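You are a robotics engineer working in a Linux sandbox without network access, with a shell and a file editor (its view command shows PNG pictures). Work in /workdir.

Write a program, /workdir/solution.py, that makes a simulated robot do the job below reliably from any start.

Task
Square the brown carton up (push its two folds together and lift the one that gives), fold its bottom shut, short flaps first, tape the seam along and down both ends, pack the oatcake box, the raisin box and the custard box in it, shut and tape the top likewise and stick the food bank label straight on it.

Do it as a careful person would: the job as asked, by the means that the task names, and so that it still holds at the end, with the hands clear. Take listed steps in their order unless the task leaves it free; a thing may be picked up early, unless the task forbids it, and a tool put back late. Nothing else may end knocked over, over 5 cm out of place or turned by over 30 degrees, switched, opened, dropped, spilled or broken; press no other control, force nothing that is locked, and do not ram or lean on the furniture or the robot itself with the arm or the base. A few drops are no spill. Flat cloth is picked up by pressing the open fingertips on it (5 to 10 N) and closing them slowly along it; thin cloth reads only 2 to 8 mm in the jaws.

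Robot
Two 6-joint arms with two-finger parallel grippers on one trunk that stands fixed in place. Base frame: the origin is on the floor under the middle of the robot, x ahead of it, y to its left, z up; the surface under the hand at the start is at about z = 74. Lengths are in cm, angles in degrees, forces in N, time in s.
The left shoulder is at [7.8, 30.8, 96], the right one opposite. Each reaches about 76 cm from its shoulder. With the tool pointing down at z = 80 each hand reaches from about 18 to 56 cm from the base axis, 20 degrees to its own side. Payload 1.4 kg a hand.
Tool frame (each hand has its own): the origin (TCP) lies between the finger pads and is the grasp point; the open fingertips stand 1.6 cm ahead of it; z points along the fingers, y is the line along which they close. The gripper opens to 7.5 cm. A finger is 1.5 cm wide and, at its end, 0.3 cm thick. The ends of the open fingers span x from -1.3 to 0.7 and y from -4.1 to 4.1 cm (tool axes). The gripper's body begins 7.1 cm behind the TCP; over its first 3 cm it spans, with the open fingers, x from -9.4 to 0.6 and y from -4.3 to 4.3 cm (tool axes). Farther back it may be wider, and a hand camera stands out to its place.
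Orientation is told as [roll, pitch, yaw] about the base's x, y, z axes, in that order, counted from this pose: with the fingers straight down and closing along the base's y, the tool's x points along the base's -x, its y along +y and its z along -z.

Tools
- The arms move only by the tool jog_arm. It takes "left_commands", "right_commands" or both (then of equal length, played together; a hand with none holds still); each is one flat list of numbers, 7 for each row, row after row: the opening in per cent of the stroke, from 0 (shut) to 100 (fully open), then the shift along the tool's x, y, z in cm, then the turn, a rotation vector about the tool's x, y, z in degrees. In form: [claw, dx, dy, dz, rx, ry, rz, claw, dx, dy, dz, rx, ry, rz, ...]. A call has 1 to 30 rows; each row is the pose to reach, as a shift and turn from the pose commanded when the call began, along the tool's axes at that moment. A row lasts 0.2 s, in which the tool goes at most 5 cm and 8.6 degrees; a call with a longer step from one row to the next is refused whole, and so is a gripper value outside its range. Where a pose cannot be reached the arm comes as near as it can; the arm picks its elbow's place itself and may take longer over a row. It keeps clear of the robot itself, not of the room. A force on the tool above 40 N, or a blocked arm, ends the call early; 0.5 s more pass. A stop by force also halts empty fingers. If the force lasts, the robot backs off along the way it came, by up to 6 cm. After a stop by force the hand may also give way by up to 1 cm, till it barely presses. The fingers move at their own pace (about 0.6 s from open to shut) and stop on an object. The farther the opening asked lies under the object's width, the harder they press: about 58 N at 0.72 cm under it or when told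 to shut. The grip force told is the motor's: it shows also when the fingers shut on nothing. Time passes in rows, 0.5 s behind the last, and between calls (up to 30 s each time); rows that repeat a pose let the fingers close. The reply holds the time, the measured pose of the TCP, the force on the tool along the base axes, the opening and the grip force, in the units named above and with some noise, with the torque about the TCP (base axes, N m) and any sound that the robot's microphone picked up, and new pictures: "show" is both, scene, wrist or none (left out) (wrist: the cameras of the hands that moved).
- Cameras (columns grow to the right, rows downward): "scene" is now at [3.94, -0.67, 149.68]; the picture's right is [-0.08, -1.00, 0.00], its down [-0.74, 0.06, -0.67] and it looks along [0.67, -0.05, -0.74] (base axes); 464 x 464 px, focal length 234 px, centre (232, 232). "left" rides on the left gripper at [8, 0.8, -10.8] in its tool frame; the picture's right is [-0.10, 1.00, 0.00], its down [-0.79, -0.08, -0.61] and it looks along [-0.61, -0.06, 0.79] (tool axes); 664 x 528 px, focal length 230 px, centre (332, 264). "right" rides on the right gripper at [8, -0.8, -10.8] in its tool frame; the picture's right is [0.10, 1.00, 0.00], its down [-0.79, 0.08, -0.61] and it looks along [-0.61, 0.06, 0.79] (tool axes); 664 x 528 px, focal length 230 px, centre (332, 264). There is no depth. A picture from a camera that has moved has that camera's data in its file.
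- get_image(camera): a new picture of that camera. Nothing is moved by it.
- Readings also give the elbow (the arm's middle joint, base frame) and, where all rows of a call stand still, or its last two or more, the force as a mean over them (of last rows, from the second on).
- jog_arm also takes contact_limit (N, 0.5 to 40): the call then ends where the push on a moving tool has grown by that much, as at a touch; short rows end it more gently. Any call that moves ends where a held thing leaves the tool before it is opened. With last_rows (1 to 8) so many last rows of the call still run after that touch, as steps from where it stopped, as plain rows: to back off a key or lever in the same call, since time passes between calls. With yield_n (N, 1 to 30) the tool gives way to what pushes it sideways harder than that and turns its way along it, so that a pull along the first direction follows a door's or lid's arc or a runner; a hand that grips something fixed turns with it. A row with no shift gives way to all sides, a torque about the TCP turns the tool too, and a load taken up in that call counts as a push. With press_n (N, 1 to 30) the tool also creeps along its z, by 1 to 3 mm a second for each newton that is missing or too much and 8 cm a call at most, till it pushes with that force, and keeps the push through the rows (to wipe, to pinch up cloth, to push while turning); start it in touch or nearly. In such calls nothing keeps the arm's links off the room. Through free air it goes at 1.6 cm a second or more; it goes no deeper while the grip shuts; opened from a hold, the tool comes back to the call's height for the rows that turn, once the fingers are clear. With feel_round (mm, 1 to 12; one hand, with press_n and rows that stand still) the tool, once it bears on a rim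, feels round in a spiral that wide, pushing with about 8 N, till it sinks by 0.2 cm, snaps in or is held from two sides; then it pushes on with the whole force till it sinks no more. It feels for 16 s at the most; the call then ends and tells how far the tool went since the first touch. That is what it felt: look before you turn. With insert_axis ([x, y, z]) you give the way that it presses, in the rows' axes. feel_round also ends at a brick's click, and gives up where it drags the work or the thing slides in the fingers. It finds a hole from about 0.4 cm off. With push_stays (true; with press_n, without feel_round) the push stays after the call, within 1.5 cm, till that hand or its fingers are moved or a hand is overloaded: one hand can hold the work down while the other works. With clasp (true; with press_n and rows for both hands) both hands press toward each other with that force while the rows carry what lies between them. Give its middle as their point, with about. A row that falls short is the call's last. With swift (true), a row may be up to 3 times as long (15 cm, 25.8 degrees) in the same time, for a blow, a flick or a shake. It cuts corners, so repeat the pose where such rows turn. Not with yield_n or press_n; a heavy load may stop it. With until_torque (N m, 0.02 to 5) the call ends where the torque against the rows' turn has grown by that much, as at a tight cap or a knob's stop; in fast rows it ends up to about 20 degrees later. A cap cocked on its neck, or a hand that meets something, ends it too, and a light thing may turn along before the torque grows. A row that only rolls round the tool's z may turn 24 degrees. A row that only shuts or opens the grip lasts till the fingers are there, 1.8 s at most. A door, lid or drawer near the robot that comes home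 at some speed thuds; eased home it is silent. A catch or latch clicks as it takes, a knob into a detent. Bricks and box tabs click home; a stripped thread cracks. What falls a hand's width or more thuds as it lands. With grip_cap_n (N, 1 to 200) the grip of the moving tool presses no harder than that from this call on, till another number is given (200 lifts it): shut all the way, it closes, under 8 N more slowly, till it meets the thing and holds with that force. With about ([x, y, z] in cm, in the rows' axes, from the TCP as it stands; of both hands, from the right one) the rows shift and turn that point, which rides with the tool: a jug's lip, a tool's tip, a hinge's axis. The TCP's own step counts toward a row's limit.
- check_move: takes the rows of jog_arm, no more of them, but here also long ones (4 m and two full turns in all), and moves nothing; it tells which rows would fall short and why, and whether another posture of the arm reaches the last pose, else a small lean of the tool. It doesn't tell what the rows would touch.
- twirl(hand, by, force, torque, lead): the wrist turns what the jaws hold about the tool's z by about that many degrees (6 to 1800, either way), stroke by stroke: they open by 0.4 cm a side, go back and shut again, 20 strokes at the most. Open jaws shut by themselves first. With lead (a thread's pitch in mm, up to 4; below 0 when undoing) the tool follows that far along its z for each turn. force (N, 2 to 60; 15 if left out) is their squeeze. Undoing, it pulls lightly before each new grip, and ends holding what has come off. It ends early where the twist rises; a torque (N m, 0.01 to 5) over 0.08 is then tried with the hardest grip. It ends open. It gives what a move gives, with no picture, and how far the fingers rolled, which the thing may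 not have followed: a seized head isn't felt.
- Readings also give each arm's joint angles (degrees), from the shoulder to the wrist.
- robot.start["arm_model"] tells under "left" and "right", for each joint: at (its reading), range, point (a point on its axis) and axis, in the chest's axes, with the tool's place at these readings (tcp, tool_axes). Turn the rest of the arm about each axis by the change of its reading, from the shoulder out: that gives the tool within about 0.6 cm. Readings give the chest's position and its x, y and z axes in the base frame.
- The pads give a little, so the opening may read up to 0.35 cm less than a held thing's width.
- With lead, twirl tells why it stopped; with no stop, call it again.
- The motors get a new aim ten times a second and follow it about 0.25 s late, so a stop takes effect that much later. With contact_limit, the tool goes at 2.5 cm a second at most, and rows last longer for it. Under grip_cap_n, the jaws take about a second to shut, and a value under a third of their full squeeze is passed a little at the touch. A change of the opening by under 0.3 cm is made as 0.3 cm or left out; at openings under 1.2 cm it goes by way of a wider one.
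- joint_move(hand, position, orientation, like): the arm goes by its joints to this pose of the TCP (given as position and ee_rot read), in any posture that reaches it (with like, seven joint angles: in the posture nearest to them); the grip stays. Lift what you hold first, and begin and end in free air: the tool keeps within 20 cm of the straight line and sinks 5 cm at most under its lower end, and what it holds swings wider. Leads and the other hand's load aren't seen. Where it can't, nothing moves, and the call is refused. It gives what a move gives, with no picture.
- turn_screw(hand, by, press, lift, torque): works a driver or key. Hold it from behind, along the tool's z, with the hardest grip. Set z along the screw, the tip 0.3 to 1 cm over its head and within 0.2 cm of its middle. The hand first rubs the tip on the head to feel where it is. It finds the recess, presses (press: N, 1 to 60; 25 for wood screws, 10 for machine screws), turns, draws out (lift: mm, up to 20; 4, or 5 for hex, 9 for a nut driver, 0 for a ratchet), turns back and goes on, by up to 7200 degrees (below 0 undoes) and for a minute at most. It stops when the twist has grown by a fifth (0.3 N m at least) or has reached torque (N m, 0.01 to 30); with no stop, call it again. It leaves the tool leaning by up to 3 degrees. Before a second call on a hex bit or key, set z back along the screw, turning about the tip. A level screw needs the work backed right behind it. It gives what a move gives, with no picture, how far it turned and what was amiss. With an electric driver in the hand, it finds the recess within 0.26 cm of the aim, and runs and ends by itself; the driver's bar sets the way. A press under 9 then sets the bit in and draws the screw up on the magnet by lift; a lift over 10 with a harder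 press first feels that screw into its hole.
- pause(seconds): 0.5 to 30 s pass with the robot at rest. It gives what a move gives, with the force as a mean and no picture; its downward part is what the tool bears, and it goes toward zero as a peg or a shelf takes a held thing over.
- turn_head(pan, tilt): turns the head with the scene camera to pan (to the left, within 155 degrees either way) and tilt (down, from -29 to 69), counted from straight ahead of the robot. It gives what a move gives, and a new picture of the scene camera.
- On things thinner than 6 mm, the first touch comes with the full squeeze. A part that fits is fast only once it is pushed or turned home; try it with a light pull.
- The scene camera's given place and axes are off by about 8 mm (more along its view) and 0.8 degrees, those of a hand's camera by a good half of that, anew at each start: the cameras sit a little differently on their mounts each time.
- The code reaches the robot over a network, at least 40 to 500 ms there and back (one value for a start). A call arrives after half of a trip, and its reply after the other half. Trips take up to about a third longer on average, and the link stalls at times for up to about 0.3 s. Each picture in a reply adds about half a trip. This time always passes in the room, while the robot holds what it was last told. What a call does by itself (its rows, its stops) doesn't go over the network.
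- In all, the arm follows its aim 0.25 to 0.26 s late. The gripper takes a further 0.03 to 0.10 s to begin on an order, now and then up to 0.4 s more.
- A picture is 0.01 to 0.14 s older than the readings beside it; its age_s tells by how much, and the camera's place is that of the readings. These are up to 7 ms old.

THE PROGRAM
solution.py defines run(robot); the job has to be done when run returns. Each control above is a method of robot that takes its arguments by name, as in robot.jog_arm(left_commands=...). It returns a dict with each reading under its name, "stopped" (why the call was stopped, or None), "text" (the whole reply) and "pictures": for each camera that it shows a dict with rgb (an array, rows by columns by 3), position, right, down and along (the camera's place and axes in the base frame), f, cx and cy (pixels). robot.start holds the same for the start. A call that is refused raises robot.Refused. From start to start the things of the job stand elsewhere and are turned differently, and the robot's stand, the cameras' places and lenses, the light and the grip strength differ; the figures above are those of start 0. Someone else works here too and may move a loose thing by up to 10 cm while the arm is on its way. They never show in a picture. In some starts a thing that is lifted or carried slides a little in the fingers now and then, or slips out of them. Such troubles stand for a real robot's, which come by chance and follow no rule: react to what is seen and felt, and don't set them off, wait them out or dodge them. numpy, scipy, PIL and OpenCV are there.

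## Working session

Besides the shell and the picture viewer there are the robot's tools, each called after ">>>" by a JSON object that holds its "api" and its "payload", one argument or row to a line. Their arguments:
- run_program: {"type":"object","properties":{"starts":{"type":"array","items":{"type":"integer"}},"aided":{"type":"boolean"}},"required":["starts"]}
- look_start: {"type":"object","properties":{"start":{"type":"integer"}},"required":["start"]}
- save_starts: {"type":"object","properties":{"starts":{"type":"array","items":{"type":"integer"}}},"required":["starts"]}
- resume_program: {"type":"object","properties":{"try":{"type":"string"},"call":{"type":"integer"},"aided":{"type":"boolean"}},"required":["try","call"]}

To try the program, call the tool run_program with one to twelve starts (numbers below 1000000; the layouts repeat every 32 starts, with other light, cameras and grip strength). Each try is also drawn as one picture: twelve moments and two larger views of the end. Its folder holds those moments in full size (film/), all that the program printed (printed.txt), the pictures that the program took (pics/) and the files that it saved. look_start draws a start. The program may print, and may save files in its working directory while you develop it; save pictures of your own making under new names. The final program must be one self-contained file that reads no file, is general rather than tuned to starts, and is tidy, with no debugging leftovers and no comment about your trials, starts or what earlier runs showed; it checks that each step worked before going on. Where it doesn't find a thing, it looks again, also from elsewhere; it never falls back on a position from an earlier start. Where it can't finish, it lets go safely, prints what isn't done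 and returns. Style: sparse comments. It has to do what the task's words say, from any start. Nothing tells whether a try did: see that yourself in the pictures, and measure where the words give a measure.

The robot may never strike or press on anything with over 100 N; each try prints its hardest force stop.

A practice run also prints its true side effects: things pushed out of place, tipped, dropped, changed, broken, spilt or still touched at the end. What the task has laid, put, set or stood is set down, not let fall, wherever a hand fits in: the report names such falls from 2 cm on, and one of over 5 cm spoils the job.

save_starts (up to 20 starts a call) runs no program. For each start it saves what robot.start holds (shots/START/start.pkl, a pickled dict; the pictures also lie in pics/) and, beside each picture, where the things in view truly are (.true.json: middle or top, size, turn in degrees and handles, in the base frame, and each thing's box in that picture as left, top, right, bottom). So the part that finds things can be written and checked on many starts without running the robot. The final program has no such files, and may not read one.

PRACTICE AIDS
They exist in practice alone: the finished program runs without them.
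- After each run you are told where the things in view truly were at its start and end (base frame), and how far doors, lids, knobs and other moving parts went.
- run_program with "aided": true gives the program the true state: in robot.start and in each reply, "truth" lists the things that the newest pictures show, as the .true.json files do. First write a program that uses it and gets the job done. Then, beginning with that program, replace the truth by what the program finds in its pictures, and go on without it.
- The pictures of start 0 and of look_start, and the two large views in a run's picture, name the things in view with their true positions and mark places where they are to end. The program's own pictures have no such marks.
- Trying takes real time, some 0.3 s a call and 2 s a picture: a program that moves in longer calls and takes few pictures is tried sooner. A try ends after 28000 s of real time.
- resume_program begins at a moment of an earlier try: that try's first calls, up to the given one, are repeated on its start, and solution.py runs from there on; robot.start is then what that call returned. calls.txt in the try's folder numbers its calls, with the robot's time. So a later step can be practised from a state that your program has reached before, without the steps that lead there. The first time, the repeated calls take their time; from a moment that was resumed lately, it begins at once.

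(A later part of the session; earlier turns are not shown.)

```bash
            self.go(right=aim(wall, z, 4), step=0.7)
            note(self, 'up', round(z, 1), where())
            if where()[1] > wall + 1.1:
                break
        else:
            raise Trouble('the roller did not get over the edge')
        self.right.way_out, top = [], where()[2]
        self.go(right=[aim(wall + 3, top, 0, -2), aim(wall + 2.2, top, 0, -4.5), aim(wall + 14.2, top, 0.5, -4.5)], step=0.7)
        note(self, 'top', where())
        self.go(right=[aim(wall + 14.2, top), aim(wall + 13, top + 4), aim(wall + 4, top + 6)], step=1.2)

    def tape_end(self, second):
        self.ready_gun()
        carton = self.position(taped_end=second)
        self.hold(carton)
        place = self.take_gun()
        self.run_tape(carton)
        self.set_gun(place)
        self.go([hold_aim(carton, self.hinge, 0.4), hold_aim(carton, self.hinge, 5)], step=1.2)
        self.travel(REST['left'], inspect_aim(carton, self.hinge))
        down = self.peer('right').tape_down(carton, self.hinge)
        carton = self.find_carton(standing(self.hinge, 90, 90), self.form)
        along = min(self.sight.taped(carton, self.hinge + 0.3, side) for side in (-1, 1)[:1 + second])
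        note(self, 'taped', along, down)
        if along < 0.9 or down < 3:
            raise Trouble('the tape does not cover the seam and the end')
        self.expect(carton, standing(self.hinge, 90, 90))

    # ------------------------------------------------------------ packing

    def pack(self, name):
        self.position()
        size, count = BOXES[name], len(self.packed)
        if count < 2:
            side, shift, yaw, floor = (-1, 1)[count], 0.5, -90, 0.7
            way = [(0, 2, 21, 0), (0, 2, 12, 0), (0, 2, 5.8, 0), (side * 3, -0.8, 5.8, 8), (side * 3.7, -0.8, 3, 12), (side * 4, 0, 2.2, 12), (side * 4, 0, floor + 0.2, 12)]
        else:
            side, shift, yaw, floor = 0, -2.2, 0, 4.7
            way = [(-1.2, 0, z, 0) for z in (21, 16, 12, 7, floor - 0.3)]
        options = [(shift, 0, 0, turn) for turn in (0, 180)]
        if not self.grasps(name, options) and self.park(name):
            self.find_carton()
        if not self.grasps(name, options):
            raise Trouble(f'no hold on the {name}')
        carton, aims = self.things['carton'], []
        for x, y, z, tilt in way:
            aim = box_aim(Block(carton.at(x, y, z), carton.yaw + yaw, size), (shift, 0, 0, 0))
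            aims.append(eased('left', aim.but(R=rotv(-carton.W @ Y * side * tilt) @ aim.R)))
        self.lift_box(name, self.grasps(name, options)[0])
        self.travel(aims[0], step=3)
        self.steady('left')
        self.confirm_carton()
        for i, aim in enumerate(aims[1:]):
            self.left.way_out = aims[i::-1]
            self.go(aim, step=1.2, show='both')
            note(self, 'pack', name)
        self.release(1)
        self.go(aims[-2::-1], step=1.5)
        self.left.way_out = []
        if not self.peer('left').patches(name, Block(carton.foot, carton.yaw, (15, 22, 8)), 15, 2):
            raise Trouble(f'the {name} is not in the carton')
        self.packed.append(name)

    # ------------------------------------------------------------ label

    def stick_label(self):
        carton = self.position()
        self.find_label(True)
        label = self.label
        hand, other = 'left', 'right'
        tilt = 55
        self.travel(**{hand: label_aim(label, hand, -4, 2, tilt=tilt)})
        self.one(hand, label_aim(label, hand, -1.5, tilt=tilt))
        self.steady(hand)
        self.one(hand, label_aim(label, hand, 1.5, tilt=tilt), step=1, show='both')
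        self.one(hand, label_aim(label, hand, 1.5, 1, 0, tilt), hold=6, grip_cap_n=15, show='both')
        note(self, 'pinch', 'food bank label')
        self.one(hand, [label_aim(label, hand, 1, 4, 0, tilt), label_aim(label, hand, -4, 13, 0, tilt)], step=1.5, show='both')
        note(self, 'peeled', 'food bank label')
        self.arm[hand].held = np.array([[0, -SIDE[hand] * 0, z, 4] for z in (4, 8.5)], float)
        self.travel(**{hand: stick_aim(carton, hand, -3, 11)}, show='both')
        self.steady(hand)
        note(self, 'over', 'food bank label')
        self.arm[hand].held = None
        self.one(hand, [stick_aim(carton, hand, -9.7 * (1 - cos(a)), 0.6 + 9.7 * sin(a)) for a in (48, 36, 24, 12, 0)], step=0.8, show='both')
        note(self, 'laid', 'food bank label')
        self.travel(**{other: rub_aim(carton, other, 0, 4, 5)})
        self.one(other, [rub_aim(carton, other, 0, y, up, f) for y, up, f in ((3.8, 0, 0), (3.8, 0, 6), (3.8, 1, 0), (0.3, 1.5, 0), (0.3, 0, 0), (0.3, 0, 9))], step=1)
        self.one(hand, stick_aim(carton, hand, 0.3, 1.2, 20), hold=3)
        self.one(hand, [stick_aim(carton, hand, 4.5, 1.2, 20), stick_aim(carton, hand, 12, 6, 20)], step=0.8)
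        note(self, 'free', 'food bank label')
        for y in (-3.8, 0, 3.8):
            self.one(other, [rub_aim(carton, other, x, y, up, f) for x in (-2.2, 2.2) for up, f in ((1.5, 0), (0, 0), (0, 6), (0, 0), (1.5, 0))], step=1.5)
        self.one(other, rub_aim(carton, other, 0, 6, 6))
        self.survey()
        note(self, 'done', 'food bank label')

    def plan(self):
        def shut(end):
            return [(f'fold the {end} short flaps', self.fold_short), (f'fold the {end} long flaps', self.fold_long),
                    (f'tape one end of the {end}', self.tape_end, False), (f'tape the other end of the {end}', self.tape_end, True)]

        return [('find the things', self.begin), ('clear the table', self.clear_table), ('make room', self.make_room),
                ('square the carton up', self.square_up), ('stand it on end', self.stand_up, UPTURNED, TUBE_FORM), *shut('bottom'),
                ('tip it over', self.topple), ('stand it upright', self.stand_up, UPRIGHT, LYING_FORM),
                *((f'pack the {name}', self.pack, name) for name in BOXES), *shut('top'),
                ('stick the label on', self.stick_label), ('put the tape gun back', self.stow_gun)]
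E
python3 - <<'E'
s=open('/workdir/src/job.py').read()
s=s.replace("self.form, self.hinge, self.label, self.gun_home = FLAT_FORM, UPTURNED, None, None","self.form, self.hinge = FLAT_FORM, UPTURNED\n        self.label = self.gun_home = self.feeder_home = None")
open('/workdir/src/job.py','w').write(s)
s=open('/workdir/src/poses.py').read()
s=s.replace("def carton_at(x, y, yaw, height):\n    return Block((x, y, TABLE), yaw, (2 * WIDE + 0.4, 2 * LONG + 0.4, height))\n\n\n","")
s=s.replace("def clasp_aim(","def inspect_aim(carton, hinge):\n    return eased('right', Aim(carton.at(0, -LONG - 11, hinge + 3), carton.W @ lean(90, 55), TCP, grip=100))\n\n\ndef clasp_aim(")
s=s.replace("HUB, ROLLER =","HEAD = {'pan': 0, 'tilt': 69}\nLOOKOUT = {hand: Aim((30, 36 * s, 108), lean(-35 * s, 12), TCP, grip=100) for hand, s in SIDE.items()}\nHUB, ROLLER =")
open('/workdir/src/poses.py','w').write(s)
s=open('/workdir/src/eyes.py').read()
s=s.replace("\n\nclass Sight:",'''

def unfolded(carton, form):
    """The outline that a flat or opened carton has when flat, and how far its wall stands up."""
    return (carton, 0) if form is FLAT_FORM else (Block(carton.at(0, -7.6), carton.yaw, FLAT), carton.angle)


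class Sight:''')
s=s.replace("    def roller(self",'''    def tape_down(self, carton, hinge):
        """How far the tape reaches down the right end wall, seen from the level of its top."""
        wall = self.share('tape', [[carton.at(x, -LONG, hinge + z) for x in np.arange(-6, 6, 0.2)] for z in np.arange(-9.6, 4, 0.2)])
        return (wall.sum(1) * 0.2 > 3).sum() * 0.2 - 0.5

    def roller(self''')
open('/workdir/src/eyes.py','w').write(s)
E
cat > src/dev.py <<'E'

import pickle, base64, sys, time
np.set_printoptions(precision=1, suppress=True, linewidth=200)
DRY = False
KNOWN = ('t:', 'left_', 'right_', 'chest', 'head', 'left joints', 'right joints', 'stops so far')
PTS = {'brown carton': (0, -7.7, 0), 'brown carton left wall': (11.2, 0, 0), 'brown carton right wall': (-11.2, 0, 0), 'brown carton back wall': (0, 7.7, 0)}
def flapstr(T): return ' '.join(''.join(w[0] for w in n.split()[2:]) + f"={t['now']:.0f}" for n, t in sorted(T.items()) if 'now' in t and abs(t['now']) > 1.5 and n.split()[2:] not in (['back', 'wall'], ['right', 'wall']))
FULL = open('full.txt', 'w'); _print = print
def out(s, loud=True):
    s = s.replace('  ', ' ').replace('[ ', '['); FULL.write(s + '\n'); FULL.flush()
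    if loud: _print(s)
def print(*a): out(' '.join(map(str, a)))
def note(b, tag, *more):
    T = {t['name']: t for t in b.last.get('truth', [])}
    if tag == 'survey': more = [f"{k[:3]}{v.foot[:2]}{v.yaw:.0f}" for k, v in b.things.items() if k != 'carton']
    if tag == 'carton': c = b.things['carton']; more = [c.foot[:2], round(c.yaw, 1), f"h{c.size[2]:.1f} a{c.angle:.0f} fit{c.fit:.2f}"]
    s = f"[{tag} t{b.last['t']:.0f}] " + ' '.join(f"{m[:3]}{T[m]['centre']} y{T[m]['yaw']:.0f} t{T[m]['tilt']}" if isinstance(m, str) and m in T else f'{m:.2f}' if isinstance(m, float) else str(m) for m in more)
    for h, a in b.arm.items():
        if norm(a.aim.p - REST[h].p) > 1: s += f" {h[0].upper()}e{a.point(a.aim.at) - a.aim.p}"
    out(s + ' ' + flapstr(T), tag in LOUD)
LOUD = ()
_take = Body.take
def take(s, reply):
    for l in reply['text'].split('\n'):
        if l and not l.startswith(KNOWN): out(f"   ! t{reply['t']:.0f} " + l[:200], 'heard' not in l or 'thud' in l)
    return _take(s, reply)
Body.take = take
_standing = standing
def standing(*a): f = _standing(*a); f.key = a; return f
def plain(v):
    if isinstance(v, Form): return {'__form': getattr(v, 'key', None) or next(k for k in ('FLAT_FORM', 'TUBE_FORM', 'LYING_FORM') if globals()[k] is v)}
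    if isinstance(v, dict): return {k: plain(x) for k, x in v.items()}
    if isinstance(v, (list, tuple)): return type(v)(plain(x) for x in v)
    if type(v).__name__ in globals() and hasattr(v, '__dict__'): return {'__class': type(v).__name__, **plain({k: x for k, x in vars(v).items() if k not in ('sight', 'robot', 'last', 'left', 'right') and not k.startswith('_')})}
    return v
def build(v):
    if isinstance(v, dict):
        if '__form' in v: k = v['__form']; return globals()[k] if isinstance(k, str) else standing(*k)
        d = {k: build(x) for k, x in v.items() if k != '__class'}
        if '__class' in v:
            o = object.__new__(globals()[v['__class']]); o.__dict__.update(d); return o
        return d
    if isinstance(v, (list, tuple)): return type(v)(build(x) for x in v)
    return v
def checkpoint(b, tag):
    if not DRY: pickle.dump((b.last['t'], plain(b), {k: v for k, v in b.last.items() if k != 'pictures'}), open(f'ck_{tag}.pkl', 'wb'))
def restore(b):
    vars(b).update(vars(build(pickle.loads(base64.b64decode(RESUME))[1])))
    b.left, b.right = b.arm['left'], b.arm['right']
    b.take(b.robot.start); b.look()
E
cat > src/main.py <<'E'

TAGS = 'begin clear room square upend short1 long1 tape1 tape2 topple upright pack1 pack2 pack3 short2 long2 tape3 tape4 label stow'.split()
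def run(robot):
    b = Job(robot); stages = list(zip(TAGS, b.plan()))
    if RESUME:
        restore(b); stages = stages[TAGS.index(STAGE) + 1:]
    for tag, (_, f, *args) in stages:
        try: b.attempt(f, *args, tries=TRIES)
        except Trouble as e: print('TROUBLE', tag, e, b.last['t']); return
        out(f"== {tag} {b.last['t']}", False); checkpoint(b, tag)
        if tag == UNTIL: break
    print('DONE', tag, b.last['t'])
E
sed -i "s/\['kin','bot','poses','dev','fake','job','main'\]/['kin','bot','poses','eyes','dev','job','main']/; s/opt=dict(until='',loud='')/opt=dict(until='',loud='',tries='2')/; s/f\"UNTIL = /f\"TRIES = {opt['tries']}\\\\nUNTIL = /" mk.py && python3 mk.py until=upright loud=carton,unmoved,taped,roller,bent && python3 -m pyflakes solution.py 2>/dev/null | head; tail -3 solution.py
```

```text
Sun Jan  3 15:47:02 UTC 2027
TRIES = 2
UNTIL = 'upright'
LOUD = ('carton', 'unmoved', 'taped', 'roller', 'bent')
```

```bash
cd /workdir && wc -l src/*.py && cat mk.py && cat src/dev.py src/main.py && cat src/bot.py
```

```text
  214 src/bot.py
   50 src/dev.py
  322 src/eyes.py
   67 src/fake.py
  716 src/job.py
  173 src/kin.py
   12 src/main.py
  152 src/poses.py
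    2 src/x1.py
 1708 total
import sys,glob,os,pickle,base64,subprocess
# mk.py [RUN@tag] [until=tag] [loud=a,b] [files...]
os.chdir('/workdir'); extra="RESUME = None\n"; opt=dict(until='',loud='',tries='2'); files=[]
for a in sys.argv[1:]:
    if '@' in a:
        run,tag=a.split('@'); d=[r for r in sorted(glob.glob('runs/*')) if os.path.basename(r).startswith(run)][0]
        raw=open(f'{d}/ck_{tag}.pkl','rb').read(); t=pickle.loads(raw)[0]
        calls=[l.split() for l in open(d+'/calls.txt') if l[0].isdigit()]
        n=min(calls,key=lambda c:abs(float(c[1])-t)); print('resume',os.path.basename(d),'call',n,t)
        extra=f"RESUME = {base64.b64encode(raw).decode()!r}\nSTAGE = {tag!r}\n"
    elif '=' in a: k,v=a.split('='); opt[k]=v
    else: files.append(a)
open('solution.py','w').write(''.join(open(f'src/{f}.py').read() for f in ['kin','bot','poses','eyes','dev','job','main']+files)+extra+f"TRIES = {opt['tries']}\nUNTIL = {opt['until']!r}\nLOUD = {tuple(opt['loud'].split(','))!r}\n")
subprocess.run(['python3','-m','py_compile','solution.py']); subprocess.run(['date'])

import pickle, base64, sys, time
np.set_printoptions(precision=1, suppress=True, linewidth=200)
DRY = False
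KNOWN = ('t:', 'left_', 'right_', 'chest', 'head', 'left joints', 'right joints', 'stops so far')
PTS = {'brown carton': (0, -7.7, 0), 'brown carton left wall': (11.2, 0, 0), 'brown carton right wall': (-11.2, 0, 0), 'brown carton back wall': (0, 7.7, 0)}
def flapstr(T): return ' '.join(''.join(w[0] for w in n.split()[2:]) + f"={t['now']:.0f}" for n, t in sorted(T.items()) if 'now' in t and abs(t['now']) > 1.5 and n.split()[2:] not in (['back', 'wall'], ['right', 'wall']))
FULL = open('full.txt', 'w'); _print = print
def out(s, loud=True):
    s = s.replace('  ', ' ').replace('[ ', '['); FULL.write(s + '\n'); FULL.flush()
    if loud: _print(s)
def print(*a): out(' '.join(map(str, a)))
def note(b, tag, *more):
    T = {t['name']: t for t in b.last.get('truth', [])}
    if tag == 'survey': more = [f"{k[:3]}{v.foot[:2]}{v.yaw:.0f}" for k, v in b.things.items() if k != 'carton']
    if tag == 'carton': c = b.things['carton']; more = [c.foot[:2], round(c.yaw, 1), f"h{c.size[2]:.1f} a{c.angle:.0f} fit{c.fit:.2f}"]
    s = f"[{tag} t{b.last['t']:.0f}] " + ' '.join(f"{m[:3]}{T[m]['centre']} y{T[m]['yaw']:.0f} t{T[m]['tilt']}" if isinstance(m, str) and m in T else f'{m:.2f}' if isinstance(m, float) else str(m) for m in more)
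    for h, a in b.arm.items():
        if norm(a.aim.p - REST[h].p) > 1: s += f" {h[0].upper()}e{a.point(a.aim.at) - a.aim.p}"
    out(s + ' ' + flapstr(T), tag in LOUD)
LOUD = ()
_take = Body.take
def take(s, reply):
    for l in reply['text'].split('\n'):
        if l and not l.startswith(KNOWN): out(f"   ! t{reply['t']:.0f} " + l[:200], 'heard' not in l or 'thud' in l)
    return _take(s, reply)
Body.take = take
_standing = standing
def standing(*a): f = _standing(*a); f.key = a; return f
def plain(v):
    if isinstance(v, Form): return {'__form': getattr(v, 'key', None) or next(k for k in ('FLAT_FORM', 'TUBE_FORM', 'LYING_FORM') if globals()[k] is v)}
    if isinstance(v, dict): return {k: plain(x) for k, x in v.items()}
    if isinstance(v, (list, tuple)): return type(v)(plain(x) for x in v)
    if type(v).__name__ in globals() and hasattr(v, '__dict__'): return {'__class': type(v).__name__, **plain({k: x for k, x in vars(v).items() if k not in ('sight', 'robot', 'last', 'left', 'right') and not k.startswith('_')})}
    return v
def build(v):
        if '__form' in v: k = v['__form']; return globals()[k] if isinstance(k, str) else standing(*k)
        d = {k: build(x) for k, x in v.items() if k != '__class'}
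        if '__class' in v:
            o = object.__new__(globals()[v['__class']]); o.__dict__.update(d); return o
        return d
    if isinstance(v, (list, tuple)): return type(v)(build(x) for x in v)
    return v
def checkpoint(b, tag):
    if not DRY: pickle.dump((b.last['t'], plain(b), {k: v for k, v in b.last.items() if k != 'pictures'}), open(f'ck_{tag}.pkl', 'wb'))
def restore(b):
    vars(b).update(vars(build(pickle.loads(base64.b64decode(RESUME))[1])))
    b.left, b.right = b.arm['left'], b.arm['right']
    b.take(b.robot.start); b.look()

TAGS = 'begin clear room square upend short1 long1 tape1 tape2 topple upright pack1 pack2 pack3 short2 long2 tape3 tape4 label stow'.split()
def run(robot):
    b = Job(robot); stages = list(zip(TAGS, b.plan()))
    if RESUME:
        restore(b); stages = stages[TAGS.index(STAGE) + 1:]
    for tag, (_, f, *args) in stages:
        try: b.attempt(f, *args, tries=TRIES)
        except Trouble as e: print('TROUBLE', tag, e, b.last['t']); return
        out(f"== {tag} {b.last['t']}", False); checkpoint(b, tag)
        if tag == UNTIL: break
    print('DONE', tag, b.last['t'])

# ---------------------------------------------------------------- motion

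HANDS = ('left', 'right')
TCP, TIP = A(0, 0, 0), A(-0.1, 0, 1.6)
CLEAR = 3.0


class Trouble(Exception):
    pass


class Aim:
    """Where the tool point `at` is to be, the tool's axes, the force it exerts and the grip."""

    def __init__(self, p, R, at=TIP, f=(0, 0, 0), grip=None):
        self.p, self.R, self.at, self.f, self.grip = A(*p), R, A(*at), A(*f), grip

    def point(self, at):
        return self.p + self.R @ (at - self.at)

    def but(self, by=(0, 0, 0), **changes):
        aim = Aim(**{**vars(self), **changes})
        aim.p = aim.p + A(*by)
        return aim

    def joints(self, hand):
        return ik(hand, self.point(TCP), self.R)


REST = {hand: Aim((17, 47 * s, 101), lean(55 * s, 8), TCP) for hand, s in SIDE.items()}


class Arm:
    def __init__(self, hand, reading):
        self.hand, self.load, self.held, self.way_out = hand, None, None, []
        self.grip = 100 if reading[hand + '_grip_width'] > 7 else 0
        self.read(reading)
        self.settle()

    def read(self, reading):
        hand = self.hand
        self.p, self.R = A(*reading[hand + '_position']), rpy(*reading[hand + '_ee_rot'])
        self.force, self.width = A(*reading[hand + '_force']), reading[hand + '_grip_width']

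    def settle(self):
        self.sent = self.p, self.R
        self.aim = Aim(self.p, self.R, TCP, grip=self.grip)
        self.q, self.play, self.trim = self.aim.joints(self.hand)[0], np.zeros(6), np.zeros(6)

    def point(self, at=TIP):
        return self.p + self.R @ at

    def command(self, aim):
        """The pose to ask for, so that the soft joints come to rest at the aim."""
        q = aim.joints(self.hand)[0]
        self.play = np.clip(self.play + (q - self.q) / 0.12, -1, 1)
        self.trim = self.trim * np.exp(-norm(q - self.q) / 40)
        self.q, self.aim, self.grip = q, aim, aim.grip
        ask = q + self.play * FRICTION + self.trim + give(self.hand, q, aim.p, aim.f)
        if self.load:
            ask += give(self.hand, q, aim.point(self.load[1]), self.load[0] * Z)
        return fk(self.hand, np.clip(ask, LIMITS[:, 0] + 0.7, LIMITS[:, 1] - 0.7))


def between(hand, a, b, t, swing):
    f = a.f + (b.f - a.f) * t
    if swing:
        qa, qb = a.joints(hand)[0], b.joints(hand)[0]
        p, R = fk(hand, qa + (qb - qa) * t)
        return Aim(p + R @ b.at, R, b.at, f, b.grip)
    start = a.point(b.at)
    return Aim(start + (b.p - start) * t, a.R @ rotv(logr(a.R.T @ b.R) * t), b.at, f, b.grip)


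def span(a, b, step, turn):
    return max(norm(b[0] - a[0]) / step, norm(logr(a[1].T @ b[1])) / turn)


class Body:
    def __init__(self, robot):
        self.robot, self.last = robot, robot.start
        self.arm = {hand: Arm(hand, robot.start) for hand in HANDS}
        self.left, self.right = self.arm['left'], self.arm['right']

    def blocks(self):
        return [Block((60, 0, 64), 0, (90, 200, 10))]

    def take(self, reply):
        self.last = reply
        for arm in self.arm.values():
            arm.read(reply)
        return reply

    def move(self, left=None, right=None, step=4.0, turn=7.5, hold=0, swing=False, **options):
        """Runs the hands through their aims together; False if the robot stopped short."""
        ways = {h: list(w) if isinstance(w, (list, tuple)) else [w]
                for h, w in zip(HANDS, (left, right)) if w is not None}
        rows = {h: [] for h in ways}
        for k in range(max(map(len, ways.values()))):
            legs, count = {}, 1
            for h, way in ways.items():
                a, b = self.arm[h].aim, way[min(k, len(way) - 1)]
                b = b.but(grip=a.grip) if b.grip is None else b
                poses = [between(h, a, b, t, swing) for t in np.linspace(0, 1, 5 if swing else 2)]
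                poses = [(m.point(TCP), m.R) for m in poses]
                length = sum(span(p, q, step, turn) for p, q in zip(poses, poses[1:]))
                legs[h], count = (a, b), max(count, int(np.ceil(max(length, norm(b.f - a.f) / 2.5))))
            for i in range(1, count + 1):
                for h, (a, b) in legs.items():
                    rows[h].append((*self.arm[h].command(between(h, a, b, i / count, swing)), b.grip))
        return self.play({h: r + r[-1:] * hold for h, r in rows.items()}, **options)

    def play(self, rows, **options):
        queue, at = [], {h: self.arm[h].sent for h in rows}
        for row in zip(*rows.values()):
            row = dict(zip(rows, row))
            count = int(max(span(at[h], row[h], 4.9, 8.4) for h in row)) + 1
            for t in np.arange(1, count + 1) / count:
                queue.append({h: (at[h][0] + (p - at[h][0]) * t, at[h][1] @ rotv(logr(at[h][1].T @ R) * t), grip)
                              for h, (p, R, grip) in row.items()})
            at = row
        for i in range(0, len(queue), 30):
            part, commands = queue[i:i + 30], {}
            for h in rows:
                p, R = self.arm[h].sent
                commands[h + '_commands'] = [float(v) for row in part for v in
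                                             (row[h][2], *(R.T @ (row[h][0] - p)), *logr(R.T @ row[h][1]))]
                self.arm[h].sent = part[-1][h][:2]
            try:
                reply = self.take(self.robot.jog_arm(**commands, **options))
            except self.robot.Refused:
                reply = {'stopped': 'refused'}
            if reply['stopped'] or 'out of reach' in reply['text']:
                for h in HANDS if reply['stopped'] else rows:
                    self.arm[h].settle()
                return False
        return True

    def steady(self, *hands, within=0.15, tries=3):
        """Trims the joints of hands in free air until the readings meet the aims."""
        for _ in range(tries):
            rows = {}
            for h in hands:
                arm = self.arm[h]
                if norm(arm.point(arm.aim.at) - arm.aim.p) > within:
                    error = arm.q - ik(h, arm.p, arm.R)[0]
                    off = np.abs(error) > 0.1
                    arm.trim = arm.trim + np.where(off & (arm.play * error > 0), np.clip(error, -3, 3), 0)
                    arm.play = np.where(off, np.sign(error), arm.play)
                    rows[h] = [(*arm.command(arm.aim), arm.grip)]
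            if not rows or not self.play(rows):
                break

    def shape(self, hand, q):
        arm = self.arm[hand]
        s = balls(hand, q, arm.grip * 0.075)
        if arm.held is None:
            return s
        p, R = fk(hand, q)
        return np.vstack([s, np.column_stack([p + arm.held[:, :3] @ R.T, arm.held[:, 3]])])

    def leeway(self, q, hands):
        s = {h: self.shape(h, q[h]) for h in HANDS}
        moving = np.vstack([s[h] for h in hands])
        return min(apart(*s.values()) - 1, off_plate(moving) + 1, *(b.gap(moving) for b in self.blocks()))

    def routes(self, start, goal):
        def raised(q, by, hands):
            return {h: q[h] + A(0, -by, 0, 0, 0, 0) * (h in hands) for h in HANDS}

        both = [h for h in HANDS if goal[h] is not start[h]]
        rest = {h: REST[h].joints(h)[0] if h in both else start[h] for h in HANDS}
        stops = [[]] + [[{**start, h: goal[h]}] for h in both if len(both) == 2] + [[rest], [rest, {**goal, 'left': rest['left']}]]
        for middle in stops:
            for up, down in ((0, 0), (0, 10), (10, 0), (10, 10), (10, 22), (22, 10), (22, 22), (35, 35)):
                way = [start, *middle, goal]
                path = [start]
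                for a, b in zip(way, way[1:]):
                    hands = [h for h in HANDS if a[h] is not b[h]]
                    path += [raised(a, up, hands)] * (up > 0) + [raised(b, down, hands)] * (down > 0) + [b]
                yield path

    def travel(self, left=None, right=None, **options):
        """Swings the hands to their aims on a way that keeps clear of everything known."""
        aims = {h: aim for h, aim in zip(HANDS, (left, right)) if aim is not None}
        start = {h: self.arm[h].q for h in HANDS}
        goal = {**start, **{h: aim.joints(h)[0] for h, aim in aims.items()}}
        ends = [(q, min(self.leeway(q, aims), CLEAR) - 0.4) for q in (start, goal)]
        best = -np.inf, None
        for path in self.routes(start, goal):
            worst = 0
            for a, b in zip(path, path[1:]):
                count = int(max(np.abs(a[h] - b[h]).max() for h in aims) / 4) + 2
                for t in np.arange(1, count + 1) / count:
                    q = {h: a[h] + (b[h] - a[h]) * t for h in HANDS}
                    need = min(CLEAR, *(gap + 0.04 * max(norm(q[h] - end[h]) for h in aims) for end, gap in ends))
                    worst = min(worst, self.leeway(q, aims) - need)
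                    if worst < best[0]:
                        break
            if worst > best[0]:
                best = worst, path
            if worst == 0:
                break
        if best[0] < -2:
            raise Trouble('no free way for the arms')
        ways = {h: [Aim(*fk(h, q[h]), TCP) for q in best[1][1:-1]] + [aim] for h, aim in aims.items()}
        if not self.move(**ways, swing=True, **options):
            raise Trouble('an arm was stopped on its way')

    def rest(self, *hands):
        away = [h for h in hands or HANDS if norm(self.arm[h].q - REST[h].joints(h)[0]) > 1]
        if away:
            self.travel(**{h: REST[h] for h in away})
```

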